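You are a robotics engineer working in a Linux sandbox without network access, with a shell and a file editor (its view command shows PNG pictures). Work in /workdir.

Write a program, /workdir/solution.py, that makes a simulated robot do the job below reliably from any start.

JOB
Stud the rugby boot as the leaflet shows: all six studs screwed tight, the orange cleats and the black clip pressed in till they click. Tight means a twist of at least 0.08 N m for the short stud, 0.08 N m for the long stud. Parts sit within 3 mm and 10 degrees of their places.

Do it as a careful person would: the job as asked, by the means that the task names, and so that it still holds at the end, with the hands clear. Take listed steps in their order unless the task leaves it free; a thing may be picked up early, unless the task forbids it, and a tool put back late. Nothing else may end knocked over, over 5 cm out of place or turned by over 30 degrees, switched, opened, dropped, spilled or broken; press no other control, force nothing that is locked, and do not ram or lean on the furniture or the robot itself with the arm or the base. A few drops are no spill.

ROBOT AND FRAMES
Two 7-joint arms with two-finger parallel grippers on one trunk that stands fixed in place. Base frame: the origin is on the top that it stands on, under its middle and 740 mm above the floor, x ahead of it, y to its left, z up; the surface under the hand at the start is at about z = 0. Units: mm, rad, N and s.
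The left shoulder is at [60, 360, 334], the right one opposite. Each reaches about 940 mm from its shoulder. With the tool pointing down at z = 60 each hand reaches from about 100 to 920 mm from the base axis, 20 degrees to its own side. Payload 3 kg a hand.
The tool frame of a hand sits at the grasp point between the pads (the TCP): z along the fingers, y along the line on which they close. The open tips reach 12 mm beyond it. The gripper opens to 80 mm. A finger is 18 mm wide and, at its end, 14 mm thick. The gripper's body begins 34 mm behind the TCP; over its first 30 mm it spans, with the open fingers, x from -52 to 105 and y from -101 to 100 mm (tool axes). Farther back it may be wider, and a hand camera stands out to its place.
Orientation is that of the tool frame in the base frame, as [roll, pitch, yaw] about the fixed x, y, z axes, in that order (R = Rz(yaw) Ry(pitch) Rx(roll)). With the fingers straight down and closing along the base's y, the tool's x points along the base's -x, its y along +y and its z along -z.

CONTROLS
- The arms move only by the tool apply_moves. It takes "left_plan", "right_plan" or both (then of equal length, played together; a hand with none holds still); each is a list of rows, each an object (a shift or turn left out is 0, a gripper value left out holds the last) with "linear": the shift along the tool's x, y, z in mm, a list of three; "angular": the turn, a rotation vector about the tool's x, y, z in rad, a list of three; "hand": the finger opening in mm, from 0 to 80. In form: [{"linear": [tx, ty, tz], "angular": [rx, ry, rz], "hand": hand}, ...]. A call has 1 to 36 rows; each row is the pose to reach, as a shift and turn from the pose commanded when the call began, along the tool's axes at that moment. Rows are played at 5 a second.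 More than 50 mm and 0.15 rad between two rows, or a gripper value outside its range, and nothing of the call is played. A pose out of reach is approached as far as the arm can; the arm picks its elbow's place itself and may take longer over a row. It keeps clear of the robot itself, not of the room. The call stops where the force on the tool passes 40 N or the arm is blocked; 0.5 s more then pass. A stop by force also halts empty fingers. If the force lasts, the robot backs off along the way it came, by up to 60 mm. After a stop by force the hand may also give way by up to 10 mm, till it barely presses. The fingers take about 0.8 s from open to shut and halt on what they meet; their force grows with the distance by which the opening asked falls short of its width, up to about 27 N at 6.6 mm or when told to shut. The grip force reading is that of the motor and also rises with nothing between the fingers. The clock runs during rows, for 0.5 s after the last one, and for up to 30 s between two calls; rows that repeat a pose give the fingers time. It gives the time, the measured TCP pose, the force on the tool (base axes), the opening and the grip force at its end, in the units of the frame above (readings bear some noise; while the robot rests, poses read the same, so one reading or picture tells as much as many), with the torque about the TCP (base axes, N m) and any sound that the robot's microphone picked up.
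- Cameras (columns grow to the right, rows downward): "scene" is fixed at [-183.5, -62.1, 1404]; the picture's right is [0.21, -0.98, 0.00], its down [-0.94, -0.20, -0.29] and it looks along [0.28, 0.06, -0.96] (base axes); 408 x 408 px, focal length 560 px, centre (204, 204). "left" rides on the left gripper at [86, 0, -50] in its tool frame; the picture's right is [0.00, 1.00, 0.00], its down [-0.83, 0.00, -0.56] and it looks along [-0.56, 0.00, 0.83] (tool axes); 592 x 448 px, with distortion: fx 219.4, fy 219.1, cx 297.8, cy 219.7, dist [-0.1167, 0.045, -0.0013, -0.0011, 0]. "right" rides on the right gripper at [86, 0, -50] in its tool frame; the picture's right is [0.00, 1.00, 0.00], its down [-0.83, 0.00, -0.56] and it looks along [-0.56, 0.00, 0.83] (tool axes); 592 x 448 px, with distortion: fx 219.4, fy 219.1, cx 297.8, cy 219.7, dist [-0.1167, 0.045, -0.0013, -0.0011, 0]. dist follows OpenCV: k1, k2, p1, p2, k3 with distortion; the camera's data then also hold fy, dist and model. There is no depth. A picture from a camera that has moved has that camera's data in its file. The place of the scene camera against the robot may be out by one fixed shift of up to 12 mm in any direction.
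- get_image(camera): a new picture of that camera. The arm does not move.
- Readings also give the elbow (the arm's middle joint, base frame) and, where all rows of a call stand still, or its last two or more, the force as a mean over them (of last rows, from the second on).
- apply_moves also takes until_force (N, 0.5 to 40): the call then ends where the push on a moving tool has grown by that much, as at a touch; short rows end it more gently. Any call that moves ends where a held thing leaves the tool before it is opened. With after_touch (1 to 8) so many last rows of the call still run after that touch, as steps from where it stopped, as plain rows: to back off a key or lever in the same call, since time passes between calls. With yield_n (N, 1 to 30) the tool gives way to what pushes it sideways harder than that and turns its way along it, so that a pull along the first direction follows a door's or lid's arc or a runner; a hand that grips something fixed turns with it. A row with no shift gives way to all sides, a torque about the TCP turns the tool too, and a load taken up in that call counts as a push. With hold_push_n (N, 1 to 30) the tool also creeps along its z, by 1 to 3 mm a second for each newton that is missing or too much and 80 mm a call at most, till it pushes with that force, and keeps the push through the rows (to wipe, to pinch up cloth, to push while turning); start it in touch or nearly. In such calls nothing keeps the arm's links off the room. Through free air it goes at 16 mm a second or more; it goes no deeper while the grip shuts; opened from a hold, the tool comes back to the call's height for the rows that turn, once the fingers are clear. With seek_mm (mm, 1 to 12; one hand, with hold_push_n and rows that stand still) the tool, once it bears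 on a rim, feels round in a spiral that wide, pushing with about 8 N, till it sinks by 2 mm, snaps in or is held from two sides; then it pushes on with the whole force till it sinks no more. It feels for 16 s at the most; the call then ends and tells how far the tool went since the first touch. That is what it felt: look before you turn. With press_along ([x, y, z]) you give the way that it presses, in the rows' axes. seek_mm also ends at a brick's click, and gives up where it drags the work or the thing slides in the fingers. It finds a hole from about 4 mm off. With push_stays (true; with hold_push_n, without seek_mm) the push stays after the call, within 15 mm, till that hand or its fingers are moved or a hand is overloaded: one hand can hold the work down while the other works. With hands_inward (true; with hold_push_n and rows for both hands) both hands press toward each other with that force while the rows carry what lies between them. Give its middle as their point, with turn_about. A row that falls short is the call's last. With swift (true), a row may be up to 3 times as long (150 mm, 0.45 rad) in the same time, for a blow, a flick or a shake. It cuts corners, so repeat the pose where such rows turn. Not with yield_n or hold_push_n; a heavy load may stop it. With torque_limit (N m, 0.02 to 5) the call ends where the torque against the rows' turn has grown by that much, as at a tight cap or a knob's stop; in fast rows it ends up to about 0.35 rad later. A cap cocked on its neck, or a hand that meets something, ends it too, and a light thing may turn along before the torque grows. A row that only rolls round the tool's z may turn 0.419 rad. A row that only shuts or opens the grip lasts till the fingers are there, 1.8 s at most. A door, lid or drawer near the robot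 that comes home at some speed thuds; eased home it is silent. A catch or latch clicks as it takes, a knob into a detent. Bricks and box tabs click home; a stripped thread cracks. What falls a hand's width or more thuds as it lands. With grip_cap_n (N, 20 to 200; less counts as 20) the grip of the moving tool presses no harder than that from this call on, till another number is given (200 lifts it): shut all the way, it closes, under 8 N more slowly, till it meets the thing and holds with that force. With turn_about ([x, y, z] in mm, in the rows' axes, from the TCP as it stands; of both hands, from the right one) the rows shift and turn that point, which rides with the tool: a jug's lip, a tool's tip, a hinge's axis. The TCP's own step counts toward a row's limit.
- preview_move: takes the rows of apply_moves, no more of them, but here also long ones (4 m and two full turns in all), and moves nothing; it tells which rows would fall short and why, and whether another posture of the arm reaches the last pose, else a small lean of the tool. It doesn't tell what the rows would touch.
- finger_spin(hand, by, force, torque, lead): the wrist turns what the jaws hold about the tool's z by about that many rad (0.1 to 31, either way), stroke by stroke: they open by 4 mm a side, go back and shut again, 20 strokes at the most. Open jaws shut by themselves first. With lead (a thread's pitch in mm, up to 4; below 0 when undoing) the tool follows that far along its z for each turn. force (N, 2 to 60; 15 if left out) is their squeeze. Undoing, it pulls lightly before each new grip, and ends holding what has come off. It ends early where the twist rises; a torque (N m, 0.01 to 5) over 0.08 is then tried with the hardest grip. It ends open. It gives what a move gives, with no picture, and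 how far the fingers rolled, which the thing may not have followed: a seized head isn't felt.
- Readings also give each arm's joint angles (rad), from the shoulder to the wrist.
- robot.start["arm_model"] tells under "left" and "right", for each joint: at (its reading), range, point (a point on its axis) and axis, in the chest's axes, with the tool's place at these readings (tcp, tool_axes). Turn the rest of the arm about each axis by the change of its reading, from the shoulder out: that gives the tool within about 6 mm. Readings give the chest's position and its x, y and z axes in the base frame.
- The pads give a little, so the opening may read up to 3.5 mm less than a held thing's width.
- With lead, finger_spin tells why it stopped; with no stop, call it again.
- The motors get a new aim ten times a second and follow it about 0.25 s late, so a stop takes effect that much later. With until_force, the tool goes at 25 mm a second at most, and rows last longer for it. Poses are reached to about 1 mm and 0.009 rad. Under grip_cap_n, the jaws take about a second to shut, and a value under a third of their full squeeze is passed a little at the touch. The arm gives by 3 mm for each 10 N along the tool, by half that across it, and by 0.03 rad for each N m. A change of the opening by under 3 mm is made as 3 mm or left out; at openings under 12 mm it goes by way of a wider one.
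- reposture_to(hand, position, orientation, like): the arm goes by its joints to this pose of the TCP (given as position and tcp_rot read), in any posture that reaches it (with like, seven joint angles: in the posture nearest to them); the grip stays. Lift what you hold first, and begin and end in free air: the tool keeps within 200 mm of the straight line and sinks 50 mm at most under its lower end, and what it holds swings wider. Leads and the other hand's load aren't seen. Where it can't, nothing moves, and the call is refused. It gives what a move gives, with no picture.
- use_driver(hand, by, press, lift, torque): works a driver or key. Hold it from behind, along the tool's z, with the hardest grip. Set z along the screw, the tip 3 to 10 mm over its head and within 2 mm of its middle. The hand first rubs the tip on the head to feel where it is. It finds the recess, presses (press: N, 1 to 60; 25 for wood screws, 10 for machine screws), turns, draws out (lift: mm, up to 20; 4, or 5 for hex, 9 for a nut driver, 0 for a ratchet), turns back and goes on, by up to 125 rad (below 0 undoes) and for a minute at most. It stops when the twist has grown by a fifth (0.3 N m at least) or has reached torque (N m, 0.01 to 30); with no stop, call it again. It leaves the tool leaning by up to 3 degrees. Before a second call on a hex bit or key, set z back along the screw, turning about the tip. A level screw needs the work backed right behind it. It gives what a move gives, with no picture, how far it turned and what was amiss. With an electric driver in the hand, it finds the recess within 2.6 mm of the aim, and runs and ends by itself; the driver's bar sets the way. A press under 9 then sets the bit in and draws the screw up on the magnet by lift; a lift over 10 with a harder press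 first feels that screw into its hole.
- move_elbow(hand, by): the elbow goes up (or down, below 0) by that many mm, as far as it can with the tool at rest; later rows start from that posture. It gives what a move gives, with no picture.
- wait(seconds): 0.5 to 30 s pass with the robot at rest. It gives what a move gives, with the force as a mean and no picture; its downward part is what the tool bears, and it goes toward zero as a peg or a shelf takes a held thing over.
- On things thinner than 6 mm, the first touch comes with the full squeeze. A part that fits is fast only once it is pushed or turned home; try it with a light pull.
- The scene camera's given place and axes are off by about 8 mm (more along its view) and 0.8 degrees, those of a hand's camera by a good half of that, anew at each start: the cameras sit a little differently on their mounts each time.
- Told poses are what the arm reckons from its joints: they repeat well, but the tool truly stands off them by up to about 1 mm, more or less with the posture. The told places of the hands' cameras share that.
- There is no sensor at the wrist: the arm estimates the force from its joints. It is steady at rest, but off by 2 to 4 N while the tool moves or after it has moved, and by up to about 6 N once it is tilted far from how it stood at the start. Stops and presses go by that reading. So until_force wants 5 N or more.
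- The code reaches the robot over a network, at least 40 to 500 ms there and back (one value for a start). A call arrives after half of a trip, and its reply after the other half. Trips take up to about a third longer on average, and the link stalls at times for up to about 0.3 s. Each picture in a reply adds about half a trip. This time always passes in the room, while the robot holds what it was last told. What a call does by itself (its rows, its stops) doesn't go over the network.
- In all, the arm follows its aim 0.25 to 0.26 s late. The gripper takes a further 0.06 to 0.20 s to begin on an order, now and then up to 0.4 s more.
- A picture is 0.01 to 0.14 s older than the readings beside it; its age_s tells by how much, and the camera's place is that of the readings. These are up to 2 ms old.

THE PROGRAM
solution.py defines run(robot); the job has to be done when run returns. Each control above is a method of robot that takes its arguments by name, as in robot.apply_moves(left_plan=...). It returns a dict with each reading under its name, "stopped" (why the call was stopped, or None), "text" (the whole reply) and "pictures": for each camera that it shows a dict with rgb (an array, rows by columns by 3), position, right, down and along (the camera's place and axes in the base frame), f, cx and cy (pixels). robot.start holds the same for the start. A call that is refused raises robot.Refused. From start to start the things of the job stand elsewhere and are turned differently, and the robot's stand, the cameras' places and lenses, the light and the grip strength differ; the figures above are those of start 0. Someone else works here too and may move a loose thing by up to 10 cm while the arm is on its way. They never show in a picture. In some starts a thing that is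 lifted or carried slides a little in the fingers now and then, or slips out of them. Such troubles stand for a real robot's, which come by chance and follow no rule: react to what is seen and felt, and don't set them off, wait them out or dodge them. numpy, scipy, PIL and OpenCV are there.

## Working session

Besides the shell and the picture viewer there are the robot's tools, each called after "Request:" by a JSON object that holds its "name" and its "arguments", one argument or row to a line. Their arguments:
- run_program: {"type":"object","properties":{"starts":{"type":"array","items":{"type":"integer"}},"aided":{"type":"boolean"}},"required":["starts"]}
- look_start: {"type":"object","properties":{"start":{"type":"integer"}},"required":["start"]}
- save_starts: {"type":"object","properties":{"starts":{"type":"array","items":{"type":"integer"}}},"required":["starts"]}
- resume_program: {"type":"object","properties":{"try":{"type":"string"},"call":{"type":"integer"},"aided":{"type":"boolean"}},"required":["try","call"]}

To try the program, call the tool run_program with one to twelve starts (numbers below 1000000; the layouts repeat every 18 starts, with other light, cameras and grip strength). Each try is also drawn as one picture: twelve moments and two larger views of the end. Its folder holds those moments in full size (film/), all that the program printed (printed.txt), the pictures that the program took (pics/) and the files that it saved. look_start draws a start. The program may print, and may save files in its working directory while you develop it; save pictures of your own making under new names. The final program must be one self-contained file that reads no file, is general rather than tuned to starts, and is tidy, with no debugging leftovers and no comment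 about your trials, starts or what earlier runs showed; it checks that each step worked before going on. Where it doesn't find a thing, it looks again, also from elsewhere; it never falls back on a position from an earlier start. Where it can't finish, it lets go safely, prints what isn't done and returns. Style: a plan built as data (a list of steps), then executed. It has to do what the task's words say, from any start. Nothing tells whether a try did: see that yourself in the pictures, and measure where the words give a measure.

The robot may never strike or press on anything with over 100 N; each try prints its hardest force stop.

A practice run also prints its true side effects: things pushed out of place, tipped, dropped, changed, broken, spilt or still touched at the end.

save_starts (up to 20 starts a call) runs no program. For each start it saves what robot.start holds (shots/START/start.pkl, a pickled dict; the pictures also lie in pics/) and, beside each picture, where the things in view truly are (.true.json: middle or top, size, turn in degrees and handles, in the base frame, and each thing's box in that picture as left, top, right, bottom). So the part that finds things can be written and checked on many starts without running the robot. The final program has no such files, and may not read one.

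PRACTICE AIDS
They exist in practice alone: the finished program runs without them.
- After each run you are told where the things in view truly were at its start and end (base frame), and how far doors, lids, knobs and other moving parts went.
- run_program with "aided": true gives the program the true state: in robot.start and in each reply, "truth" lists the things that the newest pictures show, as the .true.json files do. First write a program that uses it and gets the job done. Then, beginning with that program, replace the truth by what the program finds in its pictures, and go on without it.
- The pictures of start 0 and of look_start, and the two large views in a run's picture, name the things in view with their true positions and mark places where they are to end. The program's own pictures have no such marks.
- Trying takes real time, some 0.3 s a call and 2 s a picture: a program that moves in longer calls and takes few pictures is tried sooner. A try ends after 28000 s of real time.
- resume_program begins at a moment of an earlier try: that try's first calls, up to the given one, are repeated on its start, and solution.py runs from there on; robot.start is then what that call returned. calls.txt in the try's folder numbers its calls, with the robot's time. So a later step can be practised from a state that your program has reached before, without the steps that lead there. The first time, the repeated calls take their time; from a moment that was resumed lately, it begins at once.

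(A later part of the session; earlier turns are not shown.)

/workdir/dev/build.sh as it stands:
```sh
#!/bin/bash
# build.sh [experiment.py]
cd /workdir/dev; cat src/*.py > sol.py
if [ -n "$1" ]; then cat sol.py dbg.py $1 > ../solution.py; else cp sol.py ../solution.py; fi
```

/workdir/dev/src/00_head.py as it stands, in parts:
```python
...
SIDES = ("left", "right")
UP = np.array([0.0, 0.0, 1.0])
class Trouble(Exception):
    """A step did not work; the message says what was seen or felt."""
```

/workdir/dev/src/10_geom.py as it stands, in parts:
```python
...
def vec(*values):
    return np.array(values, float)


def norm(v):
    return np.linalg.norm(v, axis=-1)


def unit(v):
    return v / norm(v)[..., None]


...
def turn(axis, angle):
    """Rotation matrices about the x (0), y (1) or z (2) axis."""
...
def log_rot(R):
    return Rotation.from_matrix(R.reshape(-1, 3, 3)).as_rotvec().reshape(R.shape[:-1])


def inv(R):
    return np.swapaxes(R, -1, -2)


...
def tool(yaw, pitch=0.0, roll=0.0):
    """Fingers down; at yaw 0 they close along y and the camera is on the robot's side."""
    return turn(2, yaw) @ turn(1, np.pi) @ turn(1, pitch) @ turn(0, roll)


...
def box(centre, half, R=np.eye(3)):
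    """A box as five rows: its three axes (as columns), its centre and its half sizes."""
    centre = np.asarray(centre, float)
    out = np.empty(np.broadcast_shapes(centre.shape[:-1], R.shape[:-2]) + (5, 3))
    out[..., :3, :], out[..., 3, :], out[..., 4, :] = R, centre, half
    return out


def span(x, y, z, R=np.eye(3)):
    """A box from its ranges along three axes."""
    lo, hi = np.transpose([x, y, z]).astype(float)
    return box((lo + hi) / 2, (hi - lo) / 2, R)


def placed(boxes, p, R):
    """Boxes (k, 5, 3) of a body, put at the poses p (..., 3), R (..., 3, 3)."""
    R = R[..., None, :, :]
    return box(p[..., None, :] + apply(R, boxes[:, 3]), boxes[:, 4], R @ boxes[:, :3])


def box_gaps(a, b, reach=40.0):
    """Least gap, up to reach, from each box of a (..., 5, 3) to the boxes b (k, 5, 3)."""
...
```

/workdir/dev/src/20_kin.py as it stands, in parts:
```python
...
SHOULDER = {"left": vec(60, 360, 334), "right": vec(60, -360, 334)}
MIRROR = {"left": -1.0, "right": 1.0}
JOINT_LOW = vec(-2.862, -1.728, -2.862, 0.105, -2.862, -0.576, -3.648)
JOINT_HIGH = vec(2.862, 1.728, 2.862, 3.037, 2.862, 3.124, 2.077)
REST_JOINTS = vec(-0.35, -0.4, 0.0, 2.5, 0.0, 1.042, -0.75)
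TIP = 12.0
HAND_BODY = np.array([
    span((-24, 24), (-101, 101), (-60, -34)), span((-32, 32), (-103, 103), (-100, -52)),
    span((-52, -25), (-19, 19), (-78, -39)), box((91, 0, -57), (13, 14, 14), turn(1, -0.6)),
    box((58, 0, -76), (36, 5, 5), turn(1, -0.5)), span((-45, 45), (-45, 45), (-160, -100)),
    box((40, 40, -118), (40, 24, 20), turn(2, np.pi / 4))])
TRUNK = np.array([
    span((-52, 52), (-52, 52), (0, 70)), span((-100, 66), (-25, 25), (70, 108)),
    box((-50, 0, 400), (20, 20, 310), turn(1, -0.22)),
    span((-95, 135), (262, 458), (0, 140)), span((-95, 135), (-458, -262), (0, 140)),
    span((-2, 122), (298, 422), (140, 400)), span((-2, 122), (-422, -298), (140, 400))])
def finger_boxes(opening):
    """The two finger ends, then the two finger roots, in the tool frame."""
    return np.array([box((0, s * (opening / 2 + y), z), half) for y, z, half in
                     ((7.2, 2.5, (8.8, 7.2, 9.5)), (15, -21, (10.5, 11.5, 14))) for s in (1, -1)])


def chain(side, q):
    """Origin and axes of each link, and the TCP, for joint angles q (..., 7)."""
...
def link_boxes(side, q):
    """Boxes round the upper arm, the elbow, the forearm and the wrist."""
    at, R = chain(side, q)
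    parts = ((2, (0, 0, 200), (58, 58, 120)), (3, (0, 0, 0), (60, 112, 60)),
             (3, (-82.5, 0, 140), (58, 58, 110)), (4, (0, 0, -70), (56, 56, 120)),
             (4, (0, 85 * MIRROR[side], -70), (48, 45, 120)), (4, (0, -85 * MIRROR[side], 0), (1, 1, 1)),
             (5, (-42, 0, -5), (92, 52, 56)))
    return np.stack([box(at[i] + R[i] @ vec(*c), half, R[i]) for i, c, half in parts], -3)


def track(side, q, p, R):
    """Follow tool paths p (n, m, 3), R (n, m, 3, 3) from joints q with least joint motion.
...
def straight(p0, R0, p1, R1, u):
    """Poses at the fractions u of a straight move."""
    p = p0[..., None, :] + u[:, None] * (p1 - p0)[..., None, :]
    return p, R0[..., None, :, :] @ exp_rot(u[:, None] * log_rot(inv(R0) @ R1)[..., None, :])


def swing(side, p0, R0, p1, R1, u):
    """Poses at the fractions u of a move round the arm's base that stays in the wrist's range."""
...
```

View /workdir/v.png

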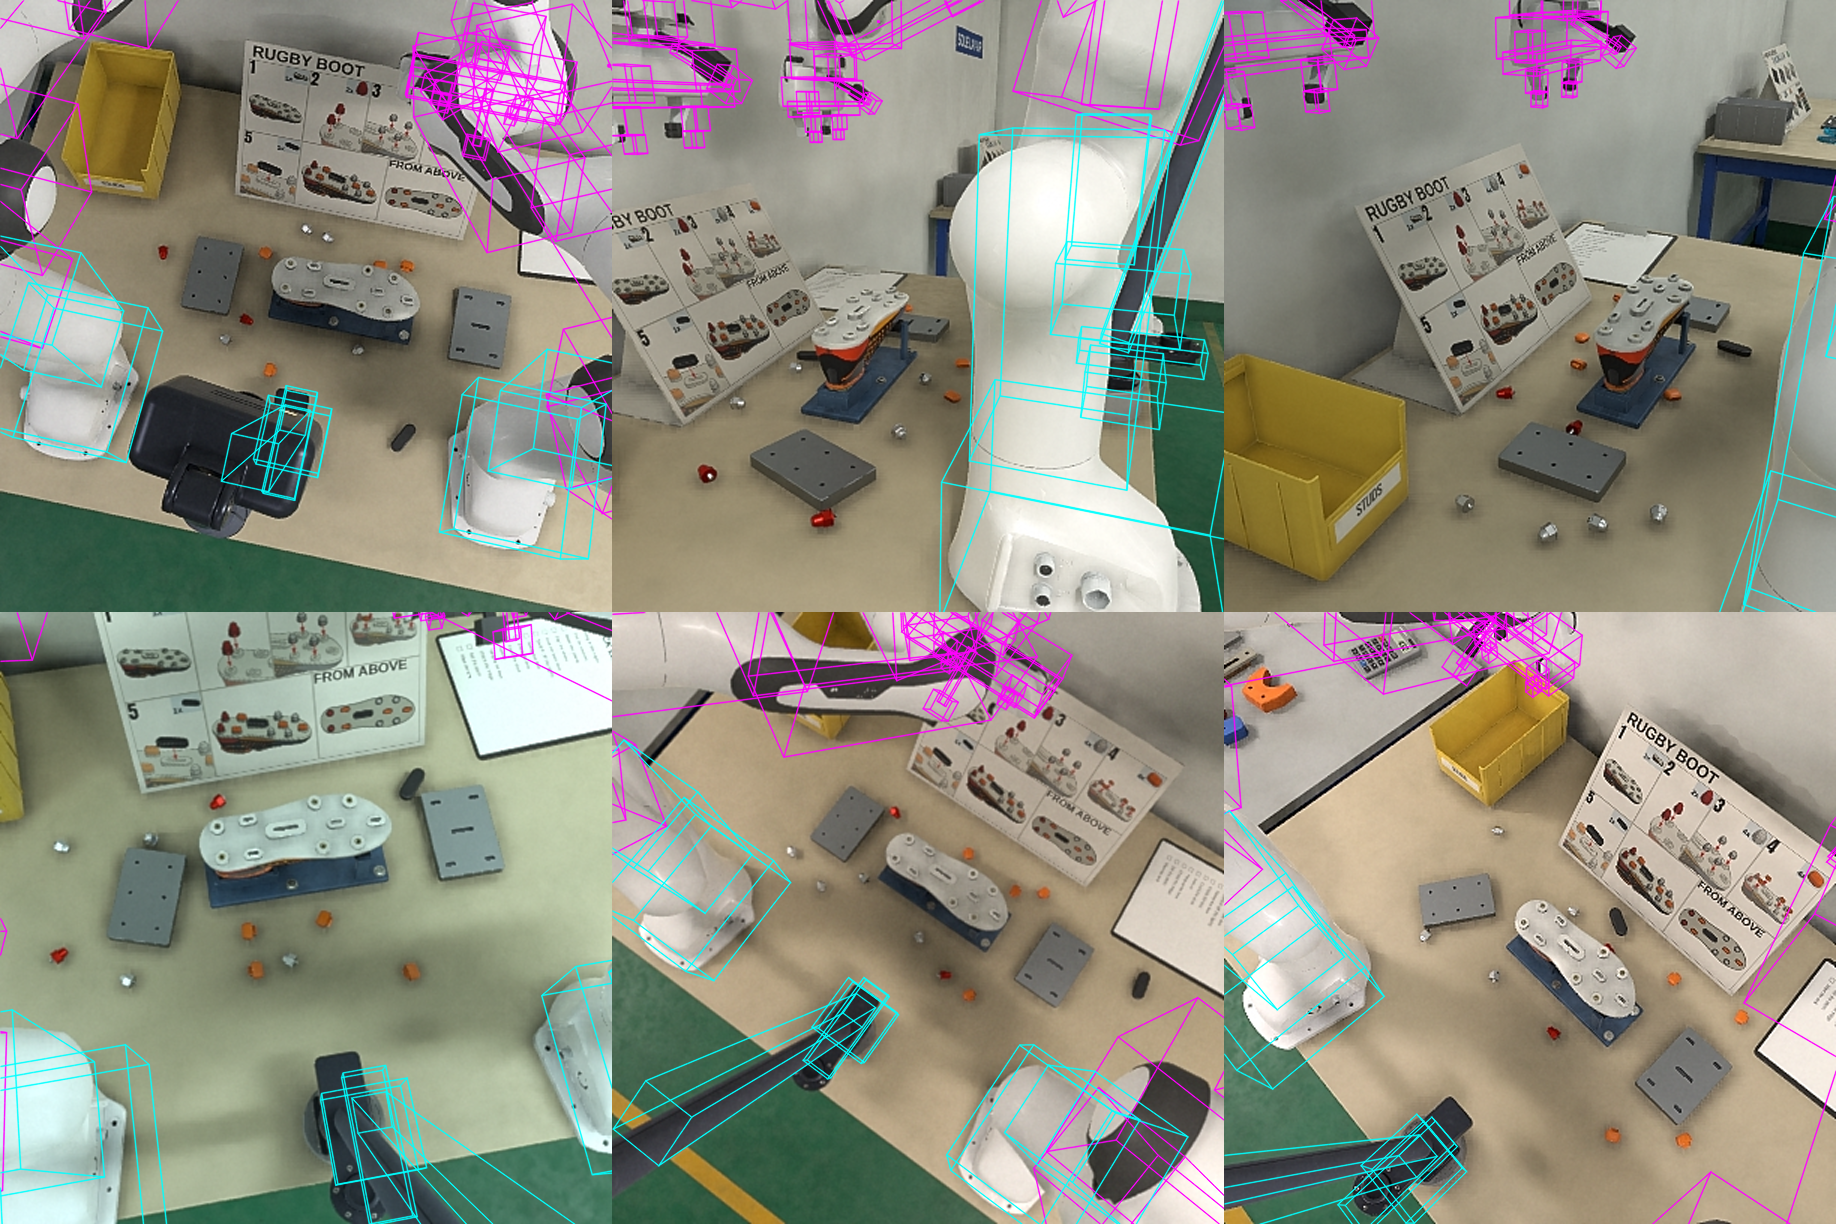

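```bash
cd /workdir/dev/src && python3 - <<'EOF'
s=open('20_kin.py').read()
s=s.replace("""    box((40, 40, -118), (40, 24, 20), turn(2, np.pi / 4))])""","""    span((20, 80), (-80, 80), (-138, -98))])""")
s=s.replace("""             (4, (0, 85 * MIRROR[side], -70), (48, 45, 120)), (4, (0, -85 * MIRROR[side], 0), (1, 1, 1)),
             (5, (-42, 0, -5), (92, 52, 56)))""","""             (4, (0, 85 * MIRROR[side], -70), (48, 45, 120)), (5, (-42, 0, -5), (92, 52, 56)))""")
s=s.replace("REST_JOINTS = vec(-0.35, -0.4, 0.0, 2.5, 0.0, 1.042, -0.75)","REST_JOINTS = vec(-0.3, -0.5, 0.0, 2.55, 0.0, 1.092, -0.75)")
open('20_kin.py','w').write(s)
EOF
cat > 30_motion.py <<'EOF'

# ---------------------------------------------------------------- moving the arms

ROW_MM, ROW_RAD, ROWS_PER_CALL = 45.0, 0.14, 20
TRAVEL_Z = 200.0
JOINT_ROOM = 0.06
HELD_PART = span((-30, 30), (-30, 30), (4, 26))


def fractions(n):
    return np.arange(1, n + 1) / n


class Arm:
    """One arm: keeps the pose last commanded, and turns poses into rows."""

    def __init__(self, rig, side):
        self.rig, self.side = rig, side
        self.opening, self.laden = 80.0, False
        self.camera_fix = np.zeros(6)
        self.p, self.R = self.measured()

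    def reading(self, name):
        return np.array(self.rig.last[f"{self.side}_{name}"], float)

    def measured(self):
        return self.reading("position"), Rotation.from_euler("xyz", self.reading("tcp_rot")).as_matrix()

    def joints(self):
        return self.reading("joint angles")

    def gap(self):
        return float(self.reading("finger_gap"))

    def hand_boxes(self):
        return np.vstack([finger_boxes(max(self.opening, self.gap())), HAND_BODY] + [[HELD_PART]] * self.laden)

    def boxes(self):
        return np.vstack([placed(self.hand_boxes(), *self.measured()), link_boxes(self.side, self.joints())])

    def rows(self, p, R):
        return [{"linear": (self.R.T @ (a - self.p)).tolist(), "angular": log_rot(self.R.T @ A).tolist()}
                for a, A in zip(p, R)]

    def call(self, name, **arguments):
        """A control that leaves the tool at a place of its own choosing."""
        reply = self.rig.call(name, **arguments)
        self.p, self.R = self.measured()
        return reply

    def play(self, p, R, opening=None, **options):
        """Pass through the poses, one row each; gives the last reply."""
        for k in range(0, len(p), ROWS_PER_CALL):
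            rows = self.rows(p[k:k + ROWS_PER_CALL], R[k:k + ROWS_PER_CALL])
            if opening is not None:
                rows[0]["hand"] = self.opening = float(opening)
            reply = self.rig.call("apply_moves", **{f"{self.side}_plan": rows}, **options)
            self.p, self.R = p[k + len(rows) - 1], R[k + len(rows) - 1]
            if reply["stopped"] or "hold_push_n" in options or norm(self.measured()[0] - self.p) > 12:
                self.p, self.R = self.measured()
                break
        return reply

    def line(self, p, R=None, step=ROW_MM, rest=0, **options):
        """A straight move with at most step mm to the row, and rest rows of standing still."""
        R = self.R if R is None else R
        n = int(np.ceil(max(norm(p - self.p) / step, norm(log_rot(self.R.T @ R)) / ROW_RAD, 1)))
        return self.play(*straight(self.p, self.R, p, R, np.r_[fractions(n), np.ones(rest)]), **options)

    def settle(self, p, R=None, step=ROW_MM, within=0.45, **options):
        """A straight move through free air, corrected by the readings till it is close."""
        R = self.R if R is None else R
        reply = self.line(p, R, step, **options)
        for _ in range(3):
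            at, axes = self.measured()
            if reply["stopped"] or norm(at - p) > 6:
                raise Trouble(f"the {self.side} hand stopped {norm(at - p):.0f} mm short ({reply['stopped']})")
            if norm(at - p) < within and norm(log_rot(axes.T @ R)) < 0.012:
                break
            self.p, self.R = (self.p + at) / 2 if norm(self.p - at) < 0.8 else at, axes
            reply = self.line(p, R)

    def grip(self, opening):
        self.line(self.p, opening=opening)
        return self.gap()

    def route(self, p, R, obstacles, start=None):
        """Clear routes to a pose, shortest first; each is (poses, joints at the end)."""
        p0, R0, q0 = start or (self.p, self.R, self.joints())
        hand = self.hand_boxes()
        margin = min(8.0, box_gaps(placed(hand, np.array([p0, p]), np.array([R0, R])), obstacles).min() - 0.5)
        outs, ins = (self.ways_up(a, A, hand, obstacles, margin) for a, A in ((p0, R0), (p, R)))
        corners = np.array([[p0, *a, *b[::-1], p] for a in outs for b in ins])
        corners = corners[np.argsort(norm(np.diff(corners, axis=1)).sum(1))]
        for batch in np.array_split(corners, np.arange(6, len(corners), 12)):
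            ps, Rs = self.through(batch, R0, R, (3, 4, 16, 4, 3))
            q, room = track(self.side, q0, ps, Rs)
            for k in np.flatnonzero(room > min(JOINT_ROOM, np.minimum(q0 - JOINT_LOW, JOINT_HIGH - q0).min() - 0.01)):
                if (box_gaps(placed(hand, ps[k], Rs[k]), obstacles).min() >= margin
                        and box_gaps(link_boxes(self.side, q[k]), obstacles[self.rig.foreign(self, obstacles)]).min() > 0):
                    yield self.paced(batch[k], R0, R), q[k, -1]

    def ways_up(self, p, R, hand, obstacles, margin):
        """Pairs of corners that lead clear from a pose up to the height for travel."""
        outward = unit((p - SHOULDER[self.side]) * vec(1, 1, 0))
        ways = [(p, p)]
        for first in (p - R[:, 2] * 50, p - R[:, 2] * 110, p + UP * 50, p + UP * 110):
            for aside in (0 * UP, outward * 70, outward * 140, vec(-70, 0, 0)):
                for z in (TRAVEL_Z, TRAVEL_Z + 110):
                    if p[2] < z - 10:
                        low = p + (first - p) * min(1, (z - p[2]) / max(first[2] - p[2], 1))
                        ways.append((low, low + aside + UP * (z - low[2])))
        ways = np.unique(np.round(ways, 6), axis=0)
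        u = fractions(8)[:, None, None]
        along = np.concatenate([p + u * (ways[:, 0] - p), ways[:, 0] + u * (ways[:, 1] - ways[:, 0])])
        ways = ways[box_gaps(placed(hand, along, R), obstacles).min((0, 2)) >= margin]
        return ways[np.argsort(norm(ways[:, 0] - p) + norm(ways[:, 1] - ways[:, 0]))]

    def through(self, corners, R0, R1, counts):
        """Poses along routes (n, 6, 3): two straight legs, a swing and two straight legs."""
        A, B = (np.broadcast_to(R, (len(corners), 3, 3)) for R in (R0, R1))
        legs = [(lambda *a: swing(self.side, *a)) if k == 2 else straight for k in range(5)]
        poses = [leg(corners[:, k], A if k < 3 else B, corners[:, k + 1], A if k < 2 else B, fractions(n))
                 for k, (leg, n) in enumerate(zip(legs, counts)) if n]
        return [np.concatenate(part, 1) for part in zip(*poses)]

    def paced(self, corners, R0, R1):
        """One route as rows within the robot's limits."""
        p, R = swing(self.side, corners[2], R0, corners[3], R1, np.linspace(0, 1, 41))
        counts = np.ceil(norm(np.diff(corners, axis=0)) / ROW_MM - 1e-3).astype(int)
        counts[2] = np.ceil(40 * max(norm(np.diff(p, axis=0)).max() / ROW_MM,
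                                     norm(log_rot(inv(R[:-1]) @ R[1:])).max() / ROW_RAD, 1e-3))
        return [part[0] for part in self.through(corners[None], R0, R1, counts)]

    def in_reach(self, p, R):
        keep = np.unique(np.linspace(0, len(p) - 1, 36).round().astype(int))
        reply = self.rig.robot.preview_move(**{f"{self.side}_plan": self.rows(p[keep], R[keep])})
        return "fall short" not in reply["text"]

    def travel(self, p, R, opening=None, ignore=()):
        """Go to a pose by a route that is clear of everything known."""
        obstacles = self.rig.obstacles(self, ignore)
        for tries, (poses, _) in enumerate(self.route(p, R, obstacles)):
            if self.in_reach(*poses):
                reply = self.play(*poses, opening=opening)
                short = norm(self.measured()[0] - p)
                if reply["stopped"] or short > 5:
                    self.p, self.R = self.measured()
                    raise Trouble(f"the {self.side} hand stopped {short:.0f} mm short on its way ({reply['stopped']})")
                return
            if tries > 5:
                break
        raise Trouble(f"no clear route for the {self.side} hand to {np.round(p)}")

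    def rest_pose(self):
        at, axes = chain(self.side, REST_JOINTS)
        return at[6], axes[6]

    def retire(self):
        """Out of the other arm's way."""
        p, R = self.rest_pose()
        if norm(self.p - p) > 10:
            self.travel(p, R)

EOF
cd ..; cat > dbg.py <<'EOF'

# ---- development helpers
import pickle, time, json, traceback
np.set_printoptions(precision=2, suppress=True, linewidth=170)
def extra(r):
    return [l for l in r['text'].split('\n') if not l.startswith(('left_','right_','chest','time','left joints','right joints'))]
def dump(rig, side, r, tag):
    pickle.dump(dict(pic=r['pictures'][side],read={k:v for k,v in rig.last.items() if k not in('pictures','text','truth')},truth=r.get('truth')),open(f'{rig.calls:04d}_{tag}_{side}.pkl','wb'))
EOF
cat > truthrig.py <<'EOF'
def boot_boxes(B, yaw=0.0):
    return placed(np.array([span((-48,48),(-117,123),(0,12)), span((-44,44),(-124,5),(12,127)), span((-38,38),(5,124),(12,125))]), vec(B[0],B[1],0), turn(2,yaw))
def true_boxes(things):
    out=[span((-200,900),(-900,900),(-50,0))]
    for t in things:
        c=vec(*t['centre']); yaw=np.radians(t['yaw'])
        if t['name']=='rugby boot': out+=list(boot_boxes(c))
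        elif t['name']=='leaflet':
            out+=list(placed(box((-30+27,0,132-13.6),(31,211,149),turn(1,np.radians(27)))[None],c*vec(1,1,0),turn(2,yaw+np.pi/2)))
        elif t['name'] in('parts bin','stud holder','cleat holder','clipboard','shank clip'): out.append(box(c,vec(*t['size'])/2,turn(2,yaw)))
        else: out.append(box(c,vec(t['size'][0],t['size'][2],t['size'][1])/2,turn(2,yaw)))
    return np.array(out)
class Rig:
    def __init__(s,robot):
        s.robot=robot; s.last=robot.start; s.calls=0; s.things=[]; s.note(robot.start)
        s.arms={h:Arm(s,h) for h in SIDES}
    def note(s,r):
        for t in r.get('truth') or []:
            same=[x for x in s.things if x['name']==t['name'] and norm(vec(*x['centre'])-t['centre'])<12]
            s.things=[x for x in s.things if not any(x is y for y in same)]+[t]
    def call(s,name,**k):
        s.last=getattr(s.robot,name)(**k); s.calls+=1
        if s.last['stopped'] or extra(s.last): print('   reply',s.calls,name,s.last['stopped'],extra(s.last))
        return s.last
    def look(s,side,tag='v'):
        r=s.robot.get_image(camera=side); s.calls+=1; s.note(r); dump(s,side,r,tag); return r
    def other(s,arm): return s.arms['left' if arm.side=='right' else 'right']
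    def obstacles(s,arm,ignore=()):
        return np.vstack([TRUNK,true_boxes([t for t in s.things if not any(t is i for i in ignore)]),s.other(arm).boxes()])
    def foreign(s,arm,obs):
        return norm(obs[:,3,:2]-SHOULDER[arm.side][:2])>60
def campose(cam,yaw,pitch):
    R=tool(yaw,pitch); return vec(*cam)-R@vec(86,0,-50),R
EOF
cat > e_survey.py <<'EOF'
def run(robot):
    rig=Rig(robot); L,Rr=rig.arms['left'],rig.arms['right']
    L.retire()
    for arm,pts in ((Rr,[(400,-110),(190,-120),(300,-300)]),(L,[(400,180),(190,130),(310,380)])):
        for x,y in pts:
            t=time.process_time(); arm.travel(*campose((x,y,370),0,0.45)); rig.look(arm.side,'survey'); print('survey',arm.side,x,y,arm.joints(),rig.last['time'],round(time.process_time()-t,2))
        B=[vec(*t['centre']) for t in rig.things if t['name']=='rugby boot'][0]*vec(1,1,0)
        s=MIRROR[arm.side]
        for off,yaw,pitch in (((90,0,300),0,0.45),((-30,0,260),0,0.3),((0,-30*s,250),s*1.57,0.2),((30,0,260),s*3.1,0.2)):
            try:
                arm.travel(*campose(B+off,yaw,pitch)); rig.look(arm.side,'calib'); print('calib',arm.side,off,arm.joints(),rig.last['time'])
            except Trouble as e: print(e)
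        arm.retire()
    parts=[t for t in rig.things if 'holder' not in t['name'] and t['name'].split()[-1] in('stud','cleat','clip')]
    print(len(parts))
    for t in parts:
        c=vec(*t['centre']); y0=np.radians(t['yaw']-90); done=False
        cands=[(dy,pt) for pt in (0,0.3,-0.3,0.55) for dy in (0,0.5,-0.5,1,-1,1.5,-1.5,2,-2,2.6,-2.6,3.14)]
        t0=time.process_time()
        for dy,pt in cands:
            R=tool(y0+dy,pt); p=c-R[:,2]*55
            for arm in sorted(rig.arms.values(),key=lambda a:norm(c-SHOULDER[a.side])):
                obs=np.vstack([TRUNK,true_boxes(rig.things)])
                if box_gaps(placed(arm.hand_boxes(),p,R),obs).min()<8: continue
                p0,R0=arm.rest_pose()
                if track(arm.side,REST_JOINTS,*[x[None] for x in swing(arm.side,p0,R0,p,R,fractions(8))])[0][0,-1,3]>2.97: continue
                if next(arm.route(p,R,obs,(p0,R0,REST_JOINTS)),None) is None: continue
                try:
                    rig.other(arm).retire(); arm.travel(p,R,opening=30); rig.look(arm.side,'close'); done=True
                    print(t['name'],c,arm.side,dy,pt,arm.joints(),rig.last['time'],round(time.process_time()-t0,2)); break
                except Trouble as e: print('  ',t['name'],c,e)
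            if done: break
        if not done: print('NO VIEW',t)
EOF
cat truthrig.py e_survey.py > e.py; ./build.sh e.py
```

```text
(no output)
```

Request:
{"name": "run_program", "arguments": {
  "starts": [7,10],
  "aided": true
}}

```text
start 7: the program ran to its end; ended at 108 s after 100 calls; force stops 0; side effects: none; picture: runs/007_start7/film.png
truly, at the start (base frame, mm): long stud middle [397.0, 448.0, 8.0], turned -157.0 degrees; long stud middle [266.0, 232.0, 8.0], turned -133.0 degrees; short stud middle [287.0, 462.0, 8.0], turned -127.0 degrees; short stud middle [455.0, 221.0, 8.0], turned -73.0 degrees; short stud middle [393.0, 328.0, 8.0], turned -79.0 degrees; short stud middle [312.0, 307.0, 8.0], turned 70.0 degrees; grip cleat middle [314.0, 226.0, 18.0], turned -121.0 degrees; grip cleat middle [253.0, -85.0, 6.0], turned 147.0 degrees; grip cleat middle [403.0, -207.0, 6.0], turned 78.0 degrees; grip cleat middle [438.0, 104.0, 6.0], turned -16.0 degrees; shank clip middle [158.0, -125.0, 8.0], turned 168.0 degrees; leaflet middle [605.0, 124.0, 133.0], turned -90.0 degrees; rugby boot middle [356.0, 150.0, 79.0], turned -90.0 degrees; stud holder middle [366.0, 385.0, 8.0], turned -90.0 degrees; parts bin middle [601.0, 595.0, 63.0], turned -87.0 degrees
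truly, at the end (base frame, mm): long stud middle [266.0, 232.0, 8.0], turned -133.0 degrees; short stud middle [287.0, 462.0, 8.0], turned -127.0 degrees; short stud middle [455.0, 221.0, 8.0], turned -73.0 degrees; grip cleat middle [314.0, 226.0, 18.0], turned -121.0 degrees; grip cleat middle [253.0, -85.0, 6.0], turned 147.0 degrees; grip cleat middle [403.0, -207.0, 6.0], turned 78.0 degrees; grip cleat middle [438.0, 104.0, 6.0], turned -16.0 degrees; shank clip middle [158.0, -125.0, 8.0], turned 168.0 degrees; cleat holder middle [366.0, -90.0, 8.0], turned -90.0 degrees; rugby boot middle [356.0, 150.0, 79.0], turned -90.0 degrees; clipboard middle [601.0, -295.0, 9.0], turned -176.0 degrees
2.58  0.02  1.43  0.18] 10.1 0.07
calib right (90, 0, 300) [0.71 0.72 0.09 1.28 0.26 1.48 0.72] 14.4
calib right (-30, 0, 260) [0.84 0.45 0.11 1.82 0.22 1.07 0.81] 16.9
calib right (0, -30.0, 250) [ 0.86  0.52  0.28  1.72 -0.25  1.12 -0.32] 21.1
calib right (30, 0, 260) [ 0.65  0.26  0.51  2.17 -0.48  0.72 -1.61] 25.1
survey left 400 180 [-0.09 -0.04  0.45  2.18  0.17  1.42  0.29] 33.7 0.05
survey left 190 130 [ 0.13 -0.62  0.55  2.66  0.53  1.47  0.35] 36.6 0.05
survey left 310 380 [-0.25 -0.41  0.19  2.56  0.04  1.44 -0.11] 39.7 0.05
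calib left (90, 0, 300) [-0.02  0.23  0.42  2.07  0.09  1.28  0.37] 43.9
calib left (-30, 0, 260) [ 0.03 -0.09  0.48  2.54  0.22  0.96  0.35] 46.9
calib left (0, 30.0, 250) [ 0.23 -0.17  0.54  2.64 -0.09  0.78 -0.75] 51.1
no clear route for the left hand to [312. 147. 194.]
11
long stud [397. 448.   8.] left -0.5 0 [-0.56  0.13  0.25  2.86 -0.2   0.16  1.36] 59.8 0.1
NO VIEW {'name': 'long stud', 'centre': [266.0, 232.0, 8.0], 'size': [18.0, 16.0, 27.0], 'yaw': -133.0, 'tilt': 90, 'foot_top_z': [0.0, 16.0]}
short stud [287. 462.   8.] left -1.5 0.3 [-0.9   0.02  0.42  2.95  0.34  0.45  0.2 ] 63.7 1.14
NO VIEW {'name': 'short stud', 'centre': [455.0, 221.0, 8.0], 'size': [18.0, 16.0, 22.0], 'yaw': -73.0, 'tilt': 90, 'foot_top_z': [0.0, 16.0]}
short stud [393. 328.   8.] left 3.14 0.3 [-0.64  0.23  0.64  2.67 -0.14  0.58  0.33] 67.5 0.18
   short stud [312. 307.   8.] no clear route for the right hand to [308. 323.  61.]
short stud [312. 307.   8.] left 1.5 0.55 [-0.68  0.12  0.6   2.89  0.8   0.59  0.32] 75.0 0.38
   grip cleat [314. 226.  18.] no clear route for the right hand to [285. 227.  65.]
NO VIEW {'name': 'grip cleat', 'centre': [314.0, 226.0, 18.0], 'size': [24.0, 12.0, 20.0], 'yaw': -121.0, 'tilt': 95, 'foot_top_z': [11.0, 26.0]}
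grip cleat [253. -85.   6.] right 0 0 [ 0.5   0.13  0.36  2.89 -0.35  0.14  0.22] 86.0 0.09
grip cleat [ 403. -207.    6.] right 0 0 [ 0.32  0.18  0.08  2.78 -0.07  0.19  0.68] 89.6 0.13
NO VIEW {'name': 'grip cleat', 'centre': [438.0, 104.0, 6.0], 'size': [24.0, 12.0, 20.0], 'yaw': -16.0, 'tilt': 95, 'foot_top_z': [-1.0, 14.0]}
   shank clip [ 158. -125.    8.] no clear route for the left hand to [ 158. -125.   63.]
   shank clip [ 158. -125.    8.] no clear route for the left hand to [ 158. -125.   63.]
   shank clip [ 158. -125.    8.] no clear route for the left hand to [ 158. -125.   63.]
shank clip [ 158. -125.    8.] left 1.5 0 [ 0.49  0.56  0.79  2.34 -0.83  0.55 -1.48] 107.7 0.79

start 10: the program ran to its end; ended at 124 s after 90 calls; force stops 0; side effects: none; picture: runs/007_start10/film.png
truly, at the start (base frame, mm): long stud middle [253.0, 276.0, 8.0], turned -16.0 degrees; long stud middle [237.0, 323.0, 8.0], turned -71.0 degrees; short stud middle [410.0, 456.0, 8.0], turned -46.0 degrees; short stud middle [501.0, 309.0, 8.0], turned 119.0 degrees; short stud middle [393.0, 313.0, 8.0], turned 150.0 degrees; short stud middle [460.0, 44.0, 8.0], turned -137.0 degrees; grip cleat middle [447.0, 260.0, 6.0], turned -127.0 degrees; grip cleat middle [181.0, -172.0, 6.0], turned 101.0 degrees; grip cleat middle [205.0, 68.0, 6.0], turned 155.0 degrees; grip cleat middle [193.0, -16.0, 6.0], turned -72.0 degrees; shank clip middle [181.0, 124.0, 8.0], turned 51.0 degrees; leaflet middle [623.0, 150.0, 133.0], turned -90.0 degrees; rugby boot middle [356.0, 150.0, 79.0], turned -90.0 degrees; parts bin middle [601.0, 595.0, 63.0], turned -87.0 degrees; stud holder middle [349.0, 367.0, 8.0], turned -82.0 degrees; cleat holder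 middle [366.0, -90.0, 8.0], turned -90.0 degrees
truly, at the end (base frame, mm): long stud middle [253.0, 276.0, 8.0], turned -16.0 degrees; long stud middle [212.0, 275.0, 8.0], turned -59.0 degrees; short stud middle [410.0, 456.0, 8.0], turned -46.0 degrees; short stud middle [501.0, 309.0, 8.0], turned 119.0 degrees; short stud middle [393.0, 313.0, 8.0], turned 150.0 degrees; short stud middle [460.0, 44.0, 8.0], turned -137.0 degrees; grip cleat middle [447.0, 260.0, 6.0], turned -127.0 degrees; grip cleat middle [205.0, 68.0, 6.0], turned 155.0 degrees; grip cleat middle [193.0, -16.0, 6.0], turned -72.0 degrees; shank clip middle [181.0, 124.0, 8.0], turned 51.0 degrees; rugby boot middle [356.0, 150.0, 79.0], turned -90.0 degrees; cleat holder middle [366.0, -90.0, 8.0], turned -90.0 degrees; stud holder middle [349.0, 367.0, 8.0], turned -82.0 degrees; parts bin middle [601.0, 595.0, 63.0], turned -87.0 degrees; leaflet middle [623.0, 150.0, 133.0], turned -90.0 degrees
survey right 400 -110 [0.44 0.04 0.04 2.09 0.2  1.41 0.41] 4.2 0.07
survey right 190 -120 [ 0.56 -0.51  0.17  2.67  0.37  1.36  0.55] 7.3 0.08
survey right 300 -300 [ 0.31 -0.43 -0.15  2.58  0.02  1.42  0.18] 10.0 0.05
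calib right (90, 0, 300) [0.67 0.73 0.14 1.28 0.22 1.47 0.73] 14.5
calib right (-30, 0, 260) [0.78 0.45 0.17 1.82 0.19 1.06 0.83] 17.0
calib right (0, -30.0, 250) [ 0.84  0.52  0.31  1.72 -0.26  1.11 -0.31] 21.2
calib right (30, 0, 260) [ 0.62  0.27  0.53  2.17 -0.5   0.73 -1.6 ] 25.2
survey left 400 180 [-0.   -0.04  0.36  2.19  0.17  1.42  0.3 ] 33.6 0.06
survey left 190 130 [ 0.2  -0.6   0.48  2.67  0.5   1.44  0.39] 36.5 0.06
survey left 310 380 [-0.15 -0.41  0.09  2.56  0.01  1.43 -0.08] 39.7 0.05
calib left (90, 0, 300) [0.07 0.22 0.32 2.07 0.11 1.28 0.35] 43.2
calib left (-30, 0, 260) [ 0.13 -0.09  0.38  2.54  0.22  0.95  0.35] 45.6
calib left (0, 30.0, 250) [ 0.31 -0.16  0.45  2.64 -0.11  0.79 -0.74] 49.8
no clear route for the left hand to [312. 147. 194.]
11
   long stud [253. 276.   8.] no clear route for the right hand to [253. 276.  63.]
NO VIEW {'name': 'long stud', 'centre': [253.0, 276.0, 8.0], 'size': [18.0, 16.0, 27.0], 'yaw': -16.0, 'tilt': 90, 'foot_top_z': [0.0, 16.0]}
long stud [237. 323.   8.] right 2.6 0.3 [ 0.93  0.92  0.39  1.48 -0.02  0.84  1.41] 64.4 0.27
short stud [410. 456.   8.] left 0.5 0 [-0.02  0.15 -0.21  2.82  0.18  0.17 -2.27] 76.6 0.17
short stud [501. 309.   8.] left -0.5 0 [ 0.64  0.32 -0.44  2.55  0.43  0.32 -0.18] 81.3 0.12
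short stud [393. 313.   8.] left 2.6 -0.3 [ 0.51  0.2  -0.4   2.68  0.47  0.58 -2.95] 89.1 0.23
NO VIEW {'name': 'short stud', 'centre': [460.0, 44.0, 8.0], 'size': [18.0, 16.0, 22.0], 'yaw': -137.0, 'tilt': 90, 'foot_top_z': [0.0, 16.0]}
NO VIEW {'name': 'grip cleat', 'centre': [447.0, 260.0, 6.0], 'size': [24.0, 12.0, 20.0], 'yaw': -127.0, 'tilt': 95, 'foot_top_z': [-1.0, 14.0]}
grip cleat [ 181. -172.    6.] left 0 0 [ 1.    0.5   0.32  2.21 -0.33  0.48  1.76] 98.1 0.23
grip cleat [205.  68.   6.] left -0.5 0 [ 0.84  0.1   0.21  2.93 -0.22  0.12  1.9 ] 101.3 0.11
grip cleat [193. -16.   6.] right 0 0 [ 0.85  0.18  0.28  2.79 -0.29  0.19 -2.04] 113.1 0.2
   shank clip [181. 124.   8.] no clear route for the right hand to [181. 124.  63.]
shank clip [181. 124.   8.] right 1 0 [ 1.62  0.4  -0.26  2.38  0.27  0.39  0.82] 123.2 0.46
```

```bash
cd /workdir; for d in $(ls -d runs/*|tail -2); do echo $d; cat $d/printed.txt | cut -c1-220; stat -c '%y %n' $d/solution.py $d/film.png; done
```

```text
runs/007_start10
survey right 400 -110 [0.44 0.04 0.04 2.09 0.2  1.41 0.41] 4.2 0.07
survey right 190 -120 [ 0.56 -0.51  0.17  2.67  0.37  1.36  0.55] 7.3 0.08
survey right 300 -300 [ 0.31 -0.43 -0.15  2.58  0.02  1.42  0.18] 10.0 0.05
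calib right (90, 0, 300) [0.67 0.73 0.14 1.28 0.22 1.47 0.73] 14.5
calib right (-30, 0, 260) [0.78 0.45 0.17 1.82 0.19 1.06 0.83] 17.0
calib right (0, -30.0, 250) [ 0.84  0.52  0.31  1.72 -0.26  1.11 -0.31] 21.2
calib right (30, 0, 260) [ 0.62  0.27  0.53  2.17 -0.5   0.73 -1.6 ] 25.2
survey left 400 180 [-0.   -0.04  0.36  2.19  0.17  1.42  0.3 ] 33.6 0.06
survey left 190 130 [ 0.2  -0.6   0.48  2.67  0.5   1.44  0.39] 36.5 0.06
survey left 310 380 [-0.15 -0.41  0.09  2.56  0.01  1.43 -0.08] 39.7 0.05
calib left (90, 0, 300) [0.07 0.22 0.32 2.07 0.11 1.28 0.35] 43.2
calib left (-30, 0, 260) [ 0.13 -0.09  0.38  2.54  0.22  0.95  0.35] 45.6
calib left (0, 30.0, 250) [ 0.31 -0.16  0.45  2.64 -0.11  0.79 -0.74] 49.8
no clear route for the left hand to [312. 147. 194.]
11
   long stud [253. 276.   8.] no clear route for the right hand to [253. 276.  63.]
NO VIEW {'name': 'long stud', 'centre': [253.0, 276.0, 8.0], 'size': [18.0, 16.0, 27.0], 'yaw': -16.0, 'tilt': 90, 'foot_top_z': [0.0, 16.0]}
long stud [237. 323.   8.] right 2.6 0.3 [ 0.93  0.92  0.39  1.48 -0.02  0.84  1.41] 64.4 0.27
short stud [410. 456.   8.] left 0.5 0 [-0.02  0.15 -0.21  2.82  0.18  0.17 -2.27] 76.6 0.17
short stud [501. 309.   8.] left -0.5 0 [ 0.64  0.32 -0.44  2.55  0.43  0.32 -0.18] 81.3 0.12
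short stud [393. 313.   8.] left 2.6 -0.3 [ 0.51  0.2  -0.4   2.68  0.47  0.58 -2.95] 89.1 0.23
NO VIEW {'name': 'short stud', 'centre': [460.0, 44.0, 8.0], 'size': [18.0, 16.0, 22.0], 'yaw': -137.0, 'tilt': 90, 'foot_top_z': [0.0, 16.0]}
NO VIEW {'name': 'grip cleat', 'centre': [447.0, 260.0, 6.0], 'size': [24.0, 12.0, 20.0], 'yaw': -127.0, 'tilt': 95, 'foot_top_z': [-1.0, 14.0]}
grip cleat [ 181. -172.    6.] left 0 0 [ 1.    0.5   0.32  2.21 -0.33  0.48  1.76] 98.1 0.23
grip cleat [205.  68.   6.] left -0.5 0 [ 0.84  0.1   0.21  2.93 -0.22  0.12  1.9 ] 101.3 0.11
grip cleat [193. -16.   6.] right 0 0 [ 0.85  0.18  0.28  2.79 -0.29  0.19 -2.04] 113.1 0.2
   shank clip [181. 124.   8.] no clear route for the right hand to [181. 124.  63.]
shank clip [181. 124.   8.] right 1 0 [ 1.62  0.4  -0.26  2.38  0.27  0.39  0.82] 123.2 0.46
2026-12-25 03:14:57.099215594 +0000 runs/007_start10/solution.py
1970-01-01 00:00:00.000000000 +0000 runs/007_start10/film.png
runs/007_start7
survey right 400 -110 [0.48 0.05 0.   2.09 0.21 1.41 0.4 ] 4.3 0.06
survey right 190 -120 [ 0.59 -0.52  0.14  2.67  0.36  1.35  0.56] 7.3 0.07
survey right 300 -300 [ 0.34 -0.43 -0.18  2.58  0.02  1.43  0.18] 10.1 0.07
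calib right (90, 0, 300) [0.71 0.72 0.09 1.28 0.26 1.48 0.72] 14.4
calib right (-30, 0, 260) [0.84 0.45 0.11 1.82 0.22 1.07 0.81] 16.9
calib right (0, -30.0, 250) [ 0.86  0.52  0.28  1.72 -0.25  1.12 -0.32] 21.1
calib right (30, 0, 260) [ 0.65  0.26  0.51  2.17 -0.48  0.72 -1.61] 25.1
survey left 400 180 [-0.09 -0.04  0.45  2.18  0.17  1.42  0.29] 33.7 0.05
survey left 190 130 [ 0.13 -0.62  0.55  2.66  0.53  1.47  0.35] 36.6 0.05
survey left 310 380 [-0.25 -0.41  0.19  2.56  0.04  1.44 -0.11] 39.7 0.05
calib left (90, 0, 300) [-0.02  0.23  0.42  2.07  0.09  1.28  0.37] 43.9
calib left (-30, 0, 260) [ 0.03 -0.09  0.48  2.54  0.22  0.96  0.35] 46.9
calib left (0, 30.0, 250) [ 0.23 -0.17  0.54  2.64 -0.09  0.78 -0.75] 51.1
no clear route for the left hand to [312. 147. 194.]
11
long stud [397. 448.   8.] left -0.5 0 [-0.56  0.13  0.25  2.86 -0.2   0.16  1.36] 59.8 0.1
NO VIEW {'name': 'long stud', 'centre': [266.0, 232.0, 8.0], 'size': [18.0, 16.0, 27.0], 'yaw': -133.0, 'tilt': 90, 'foot_top_z': [0.0, 16.0]}
short stud [287. 462.   8.] left -1.5 0.3 [-0.9   0.02  0.42  2.95  0.34  0.45  0.2 ] 63.7 1.14
NO VIEW {'name': 'short stud', 'centre': [455.0, 221.0, 8.0], 'size': [18.0, 16.0, 22.0], 'yaw': -73.0, 'tilt': 90, 'foot_top_z': [0.0, 16.0]}
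short stud [393. 328.   8.] left 3.14 0.3 [-0.64  0.23  0.64  2.67 -0.14  0.58  0.33] 67.5 0.18
   short stud [312. 307.   8.] no clear route for the right hand to [308. 323.  61.]
short stud [312. 307.   8.] left 1.5 0.55 [-0.68  0.12  0.6   2.89  0.8   0.59  0.32] 75.0 0.38
   grip cleat [314. 226.  18.] no clear route for the right hand to [285. 227.  65.]
NO VIEW {'name': 'grip cleat', 'centre': [314.0, 226.0, 18.0], 'size': [24.0, 12.0, 20.0], 'yaw': -121.0, 'tilt': 95, 'foot_top_z': [11.0, 26.0]}
grip cleat [253. -85.   6.] right 0 0 [ 0.5   0.13  0.36  2.89 -0.35  0.14  0.22] 86.0 0.09
grip cleat [ 403. -207.    6.] right 0 0 [ 0.32  0.18  0.08  2.78 -0.07  0.19  0.68] 89.6 0.13
NO VIEW {'name': 'grip cleat', 'centre': [438.0, 104.0, 6.0], 'size': [24.0, 12.0, 20.0], 'yaw': -16.0, 'tilt': 95, 'foot_top_z': [-1.0, 14.0]}
   shank clip [ 158. -125.    8.] no clear route for the left hand to [ 158. -125.   63.]
   shank clip [ 158. -125.    8.] no clear route for the left hand to [ 158. -125.   63.]
   shank clip [ 158. -125.    8.] no clear route for the left hand to [ 158. -125.   63.]
shank clip [ 158. -125.    8.] left 1.5 0 [ 0.49  0.56  0.79  2.34 -0.83  0.55 -1.48] 107.7 0.79
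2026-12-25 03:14:56.978377346 +0000 runs/007_start7/solution.py
1970-01-01 00:00:00.000000000 +0000 runs/007_start7/film.png
```

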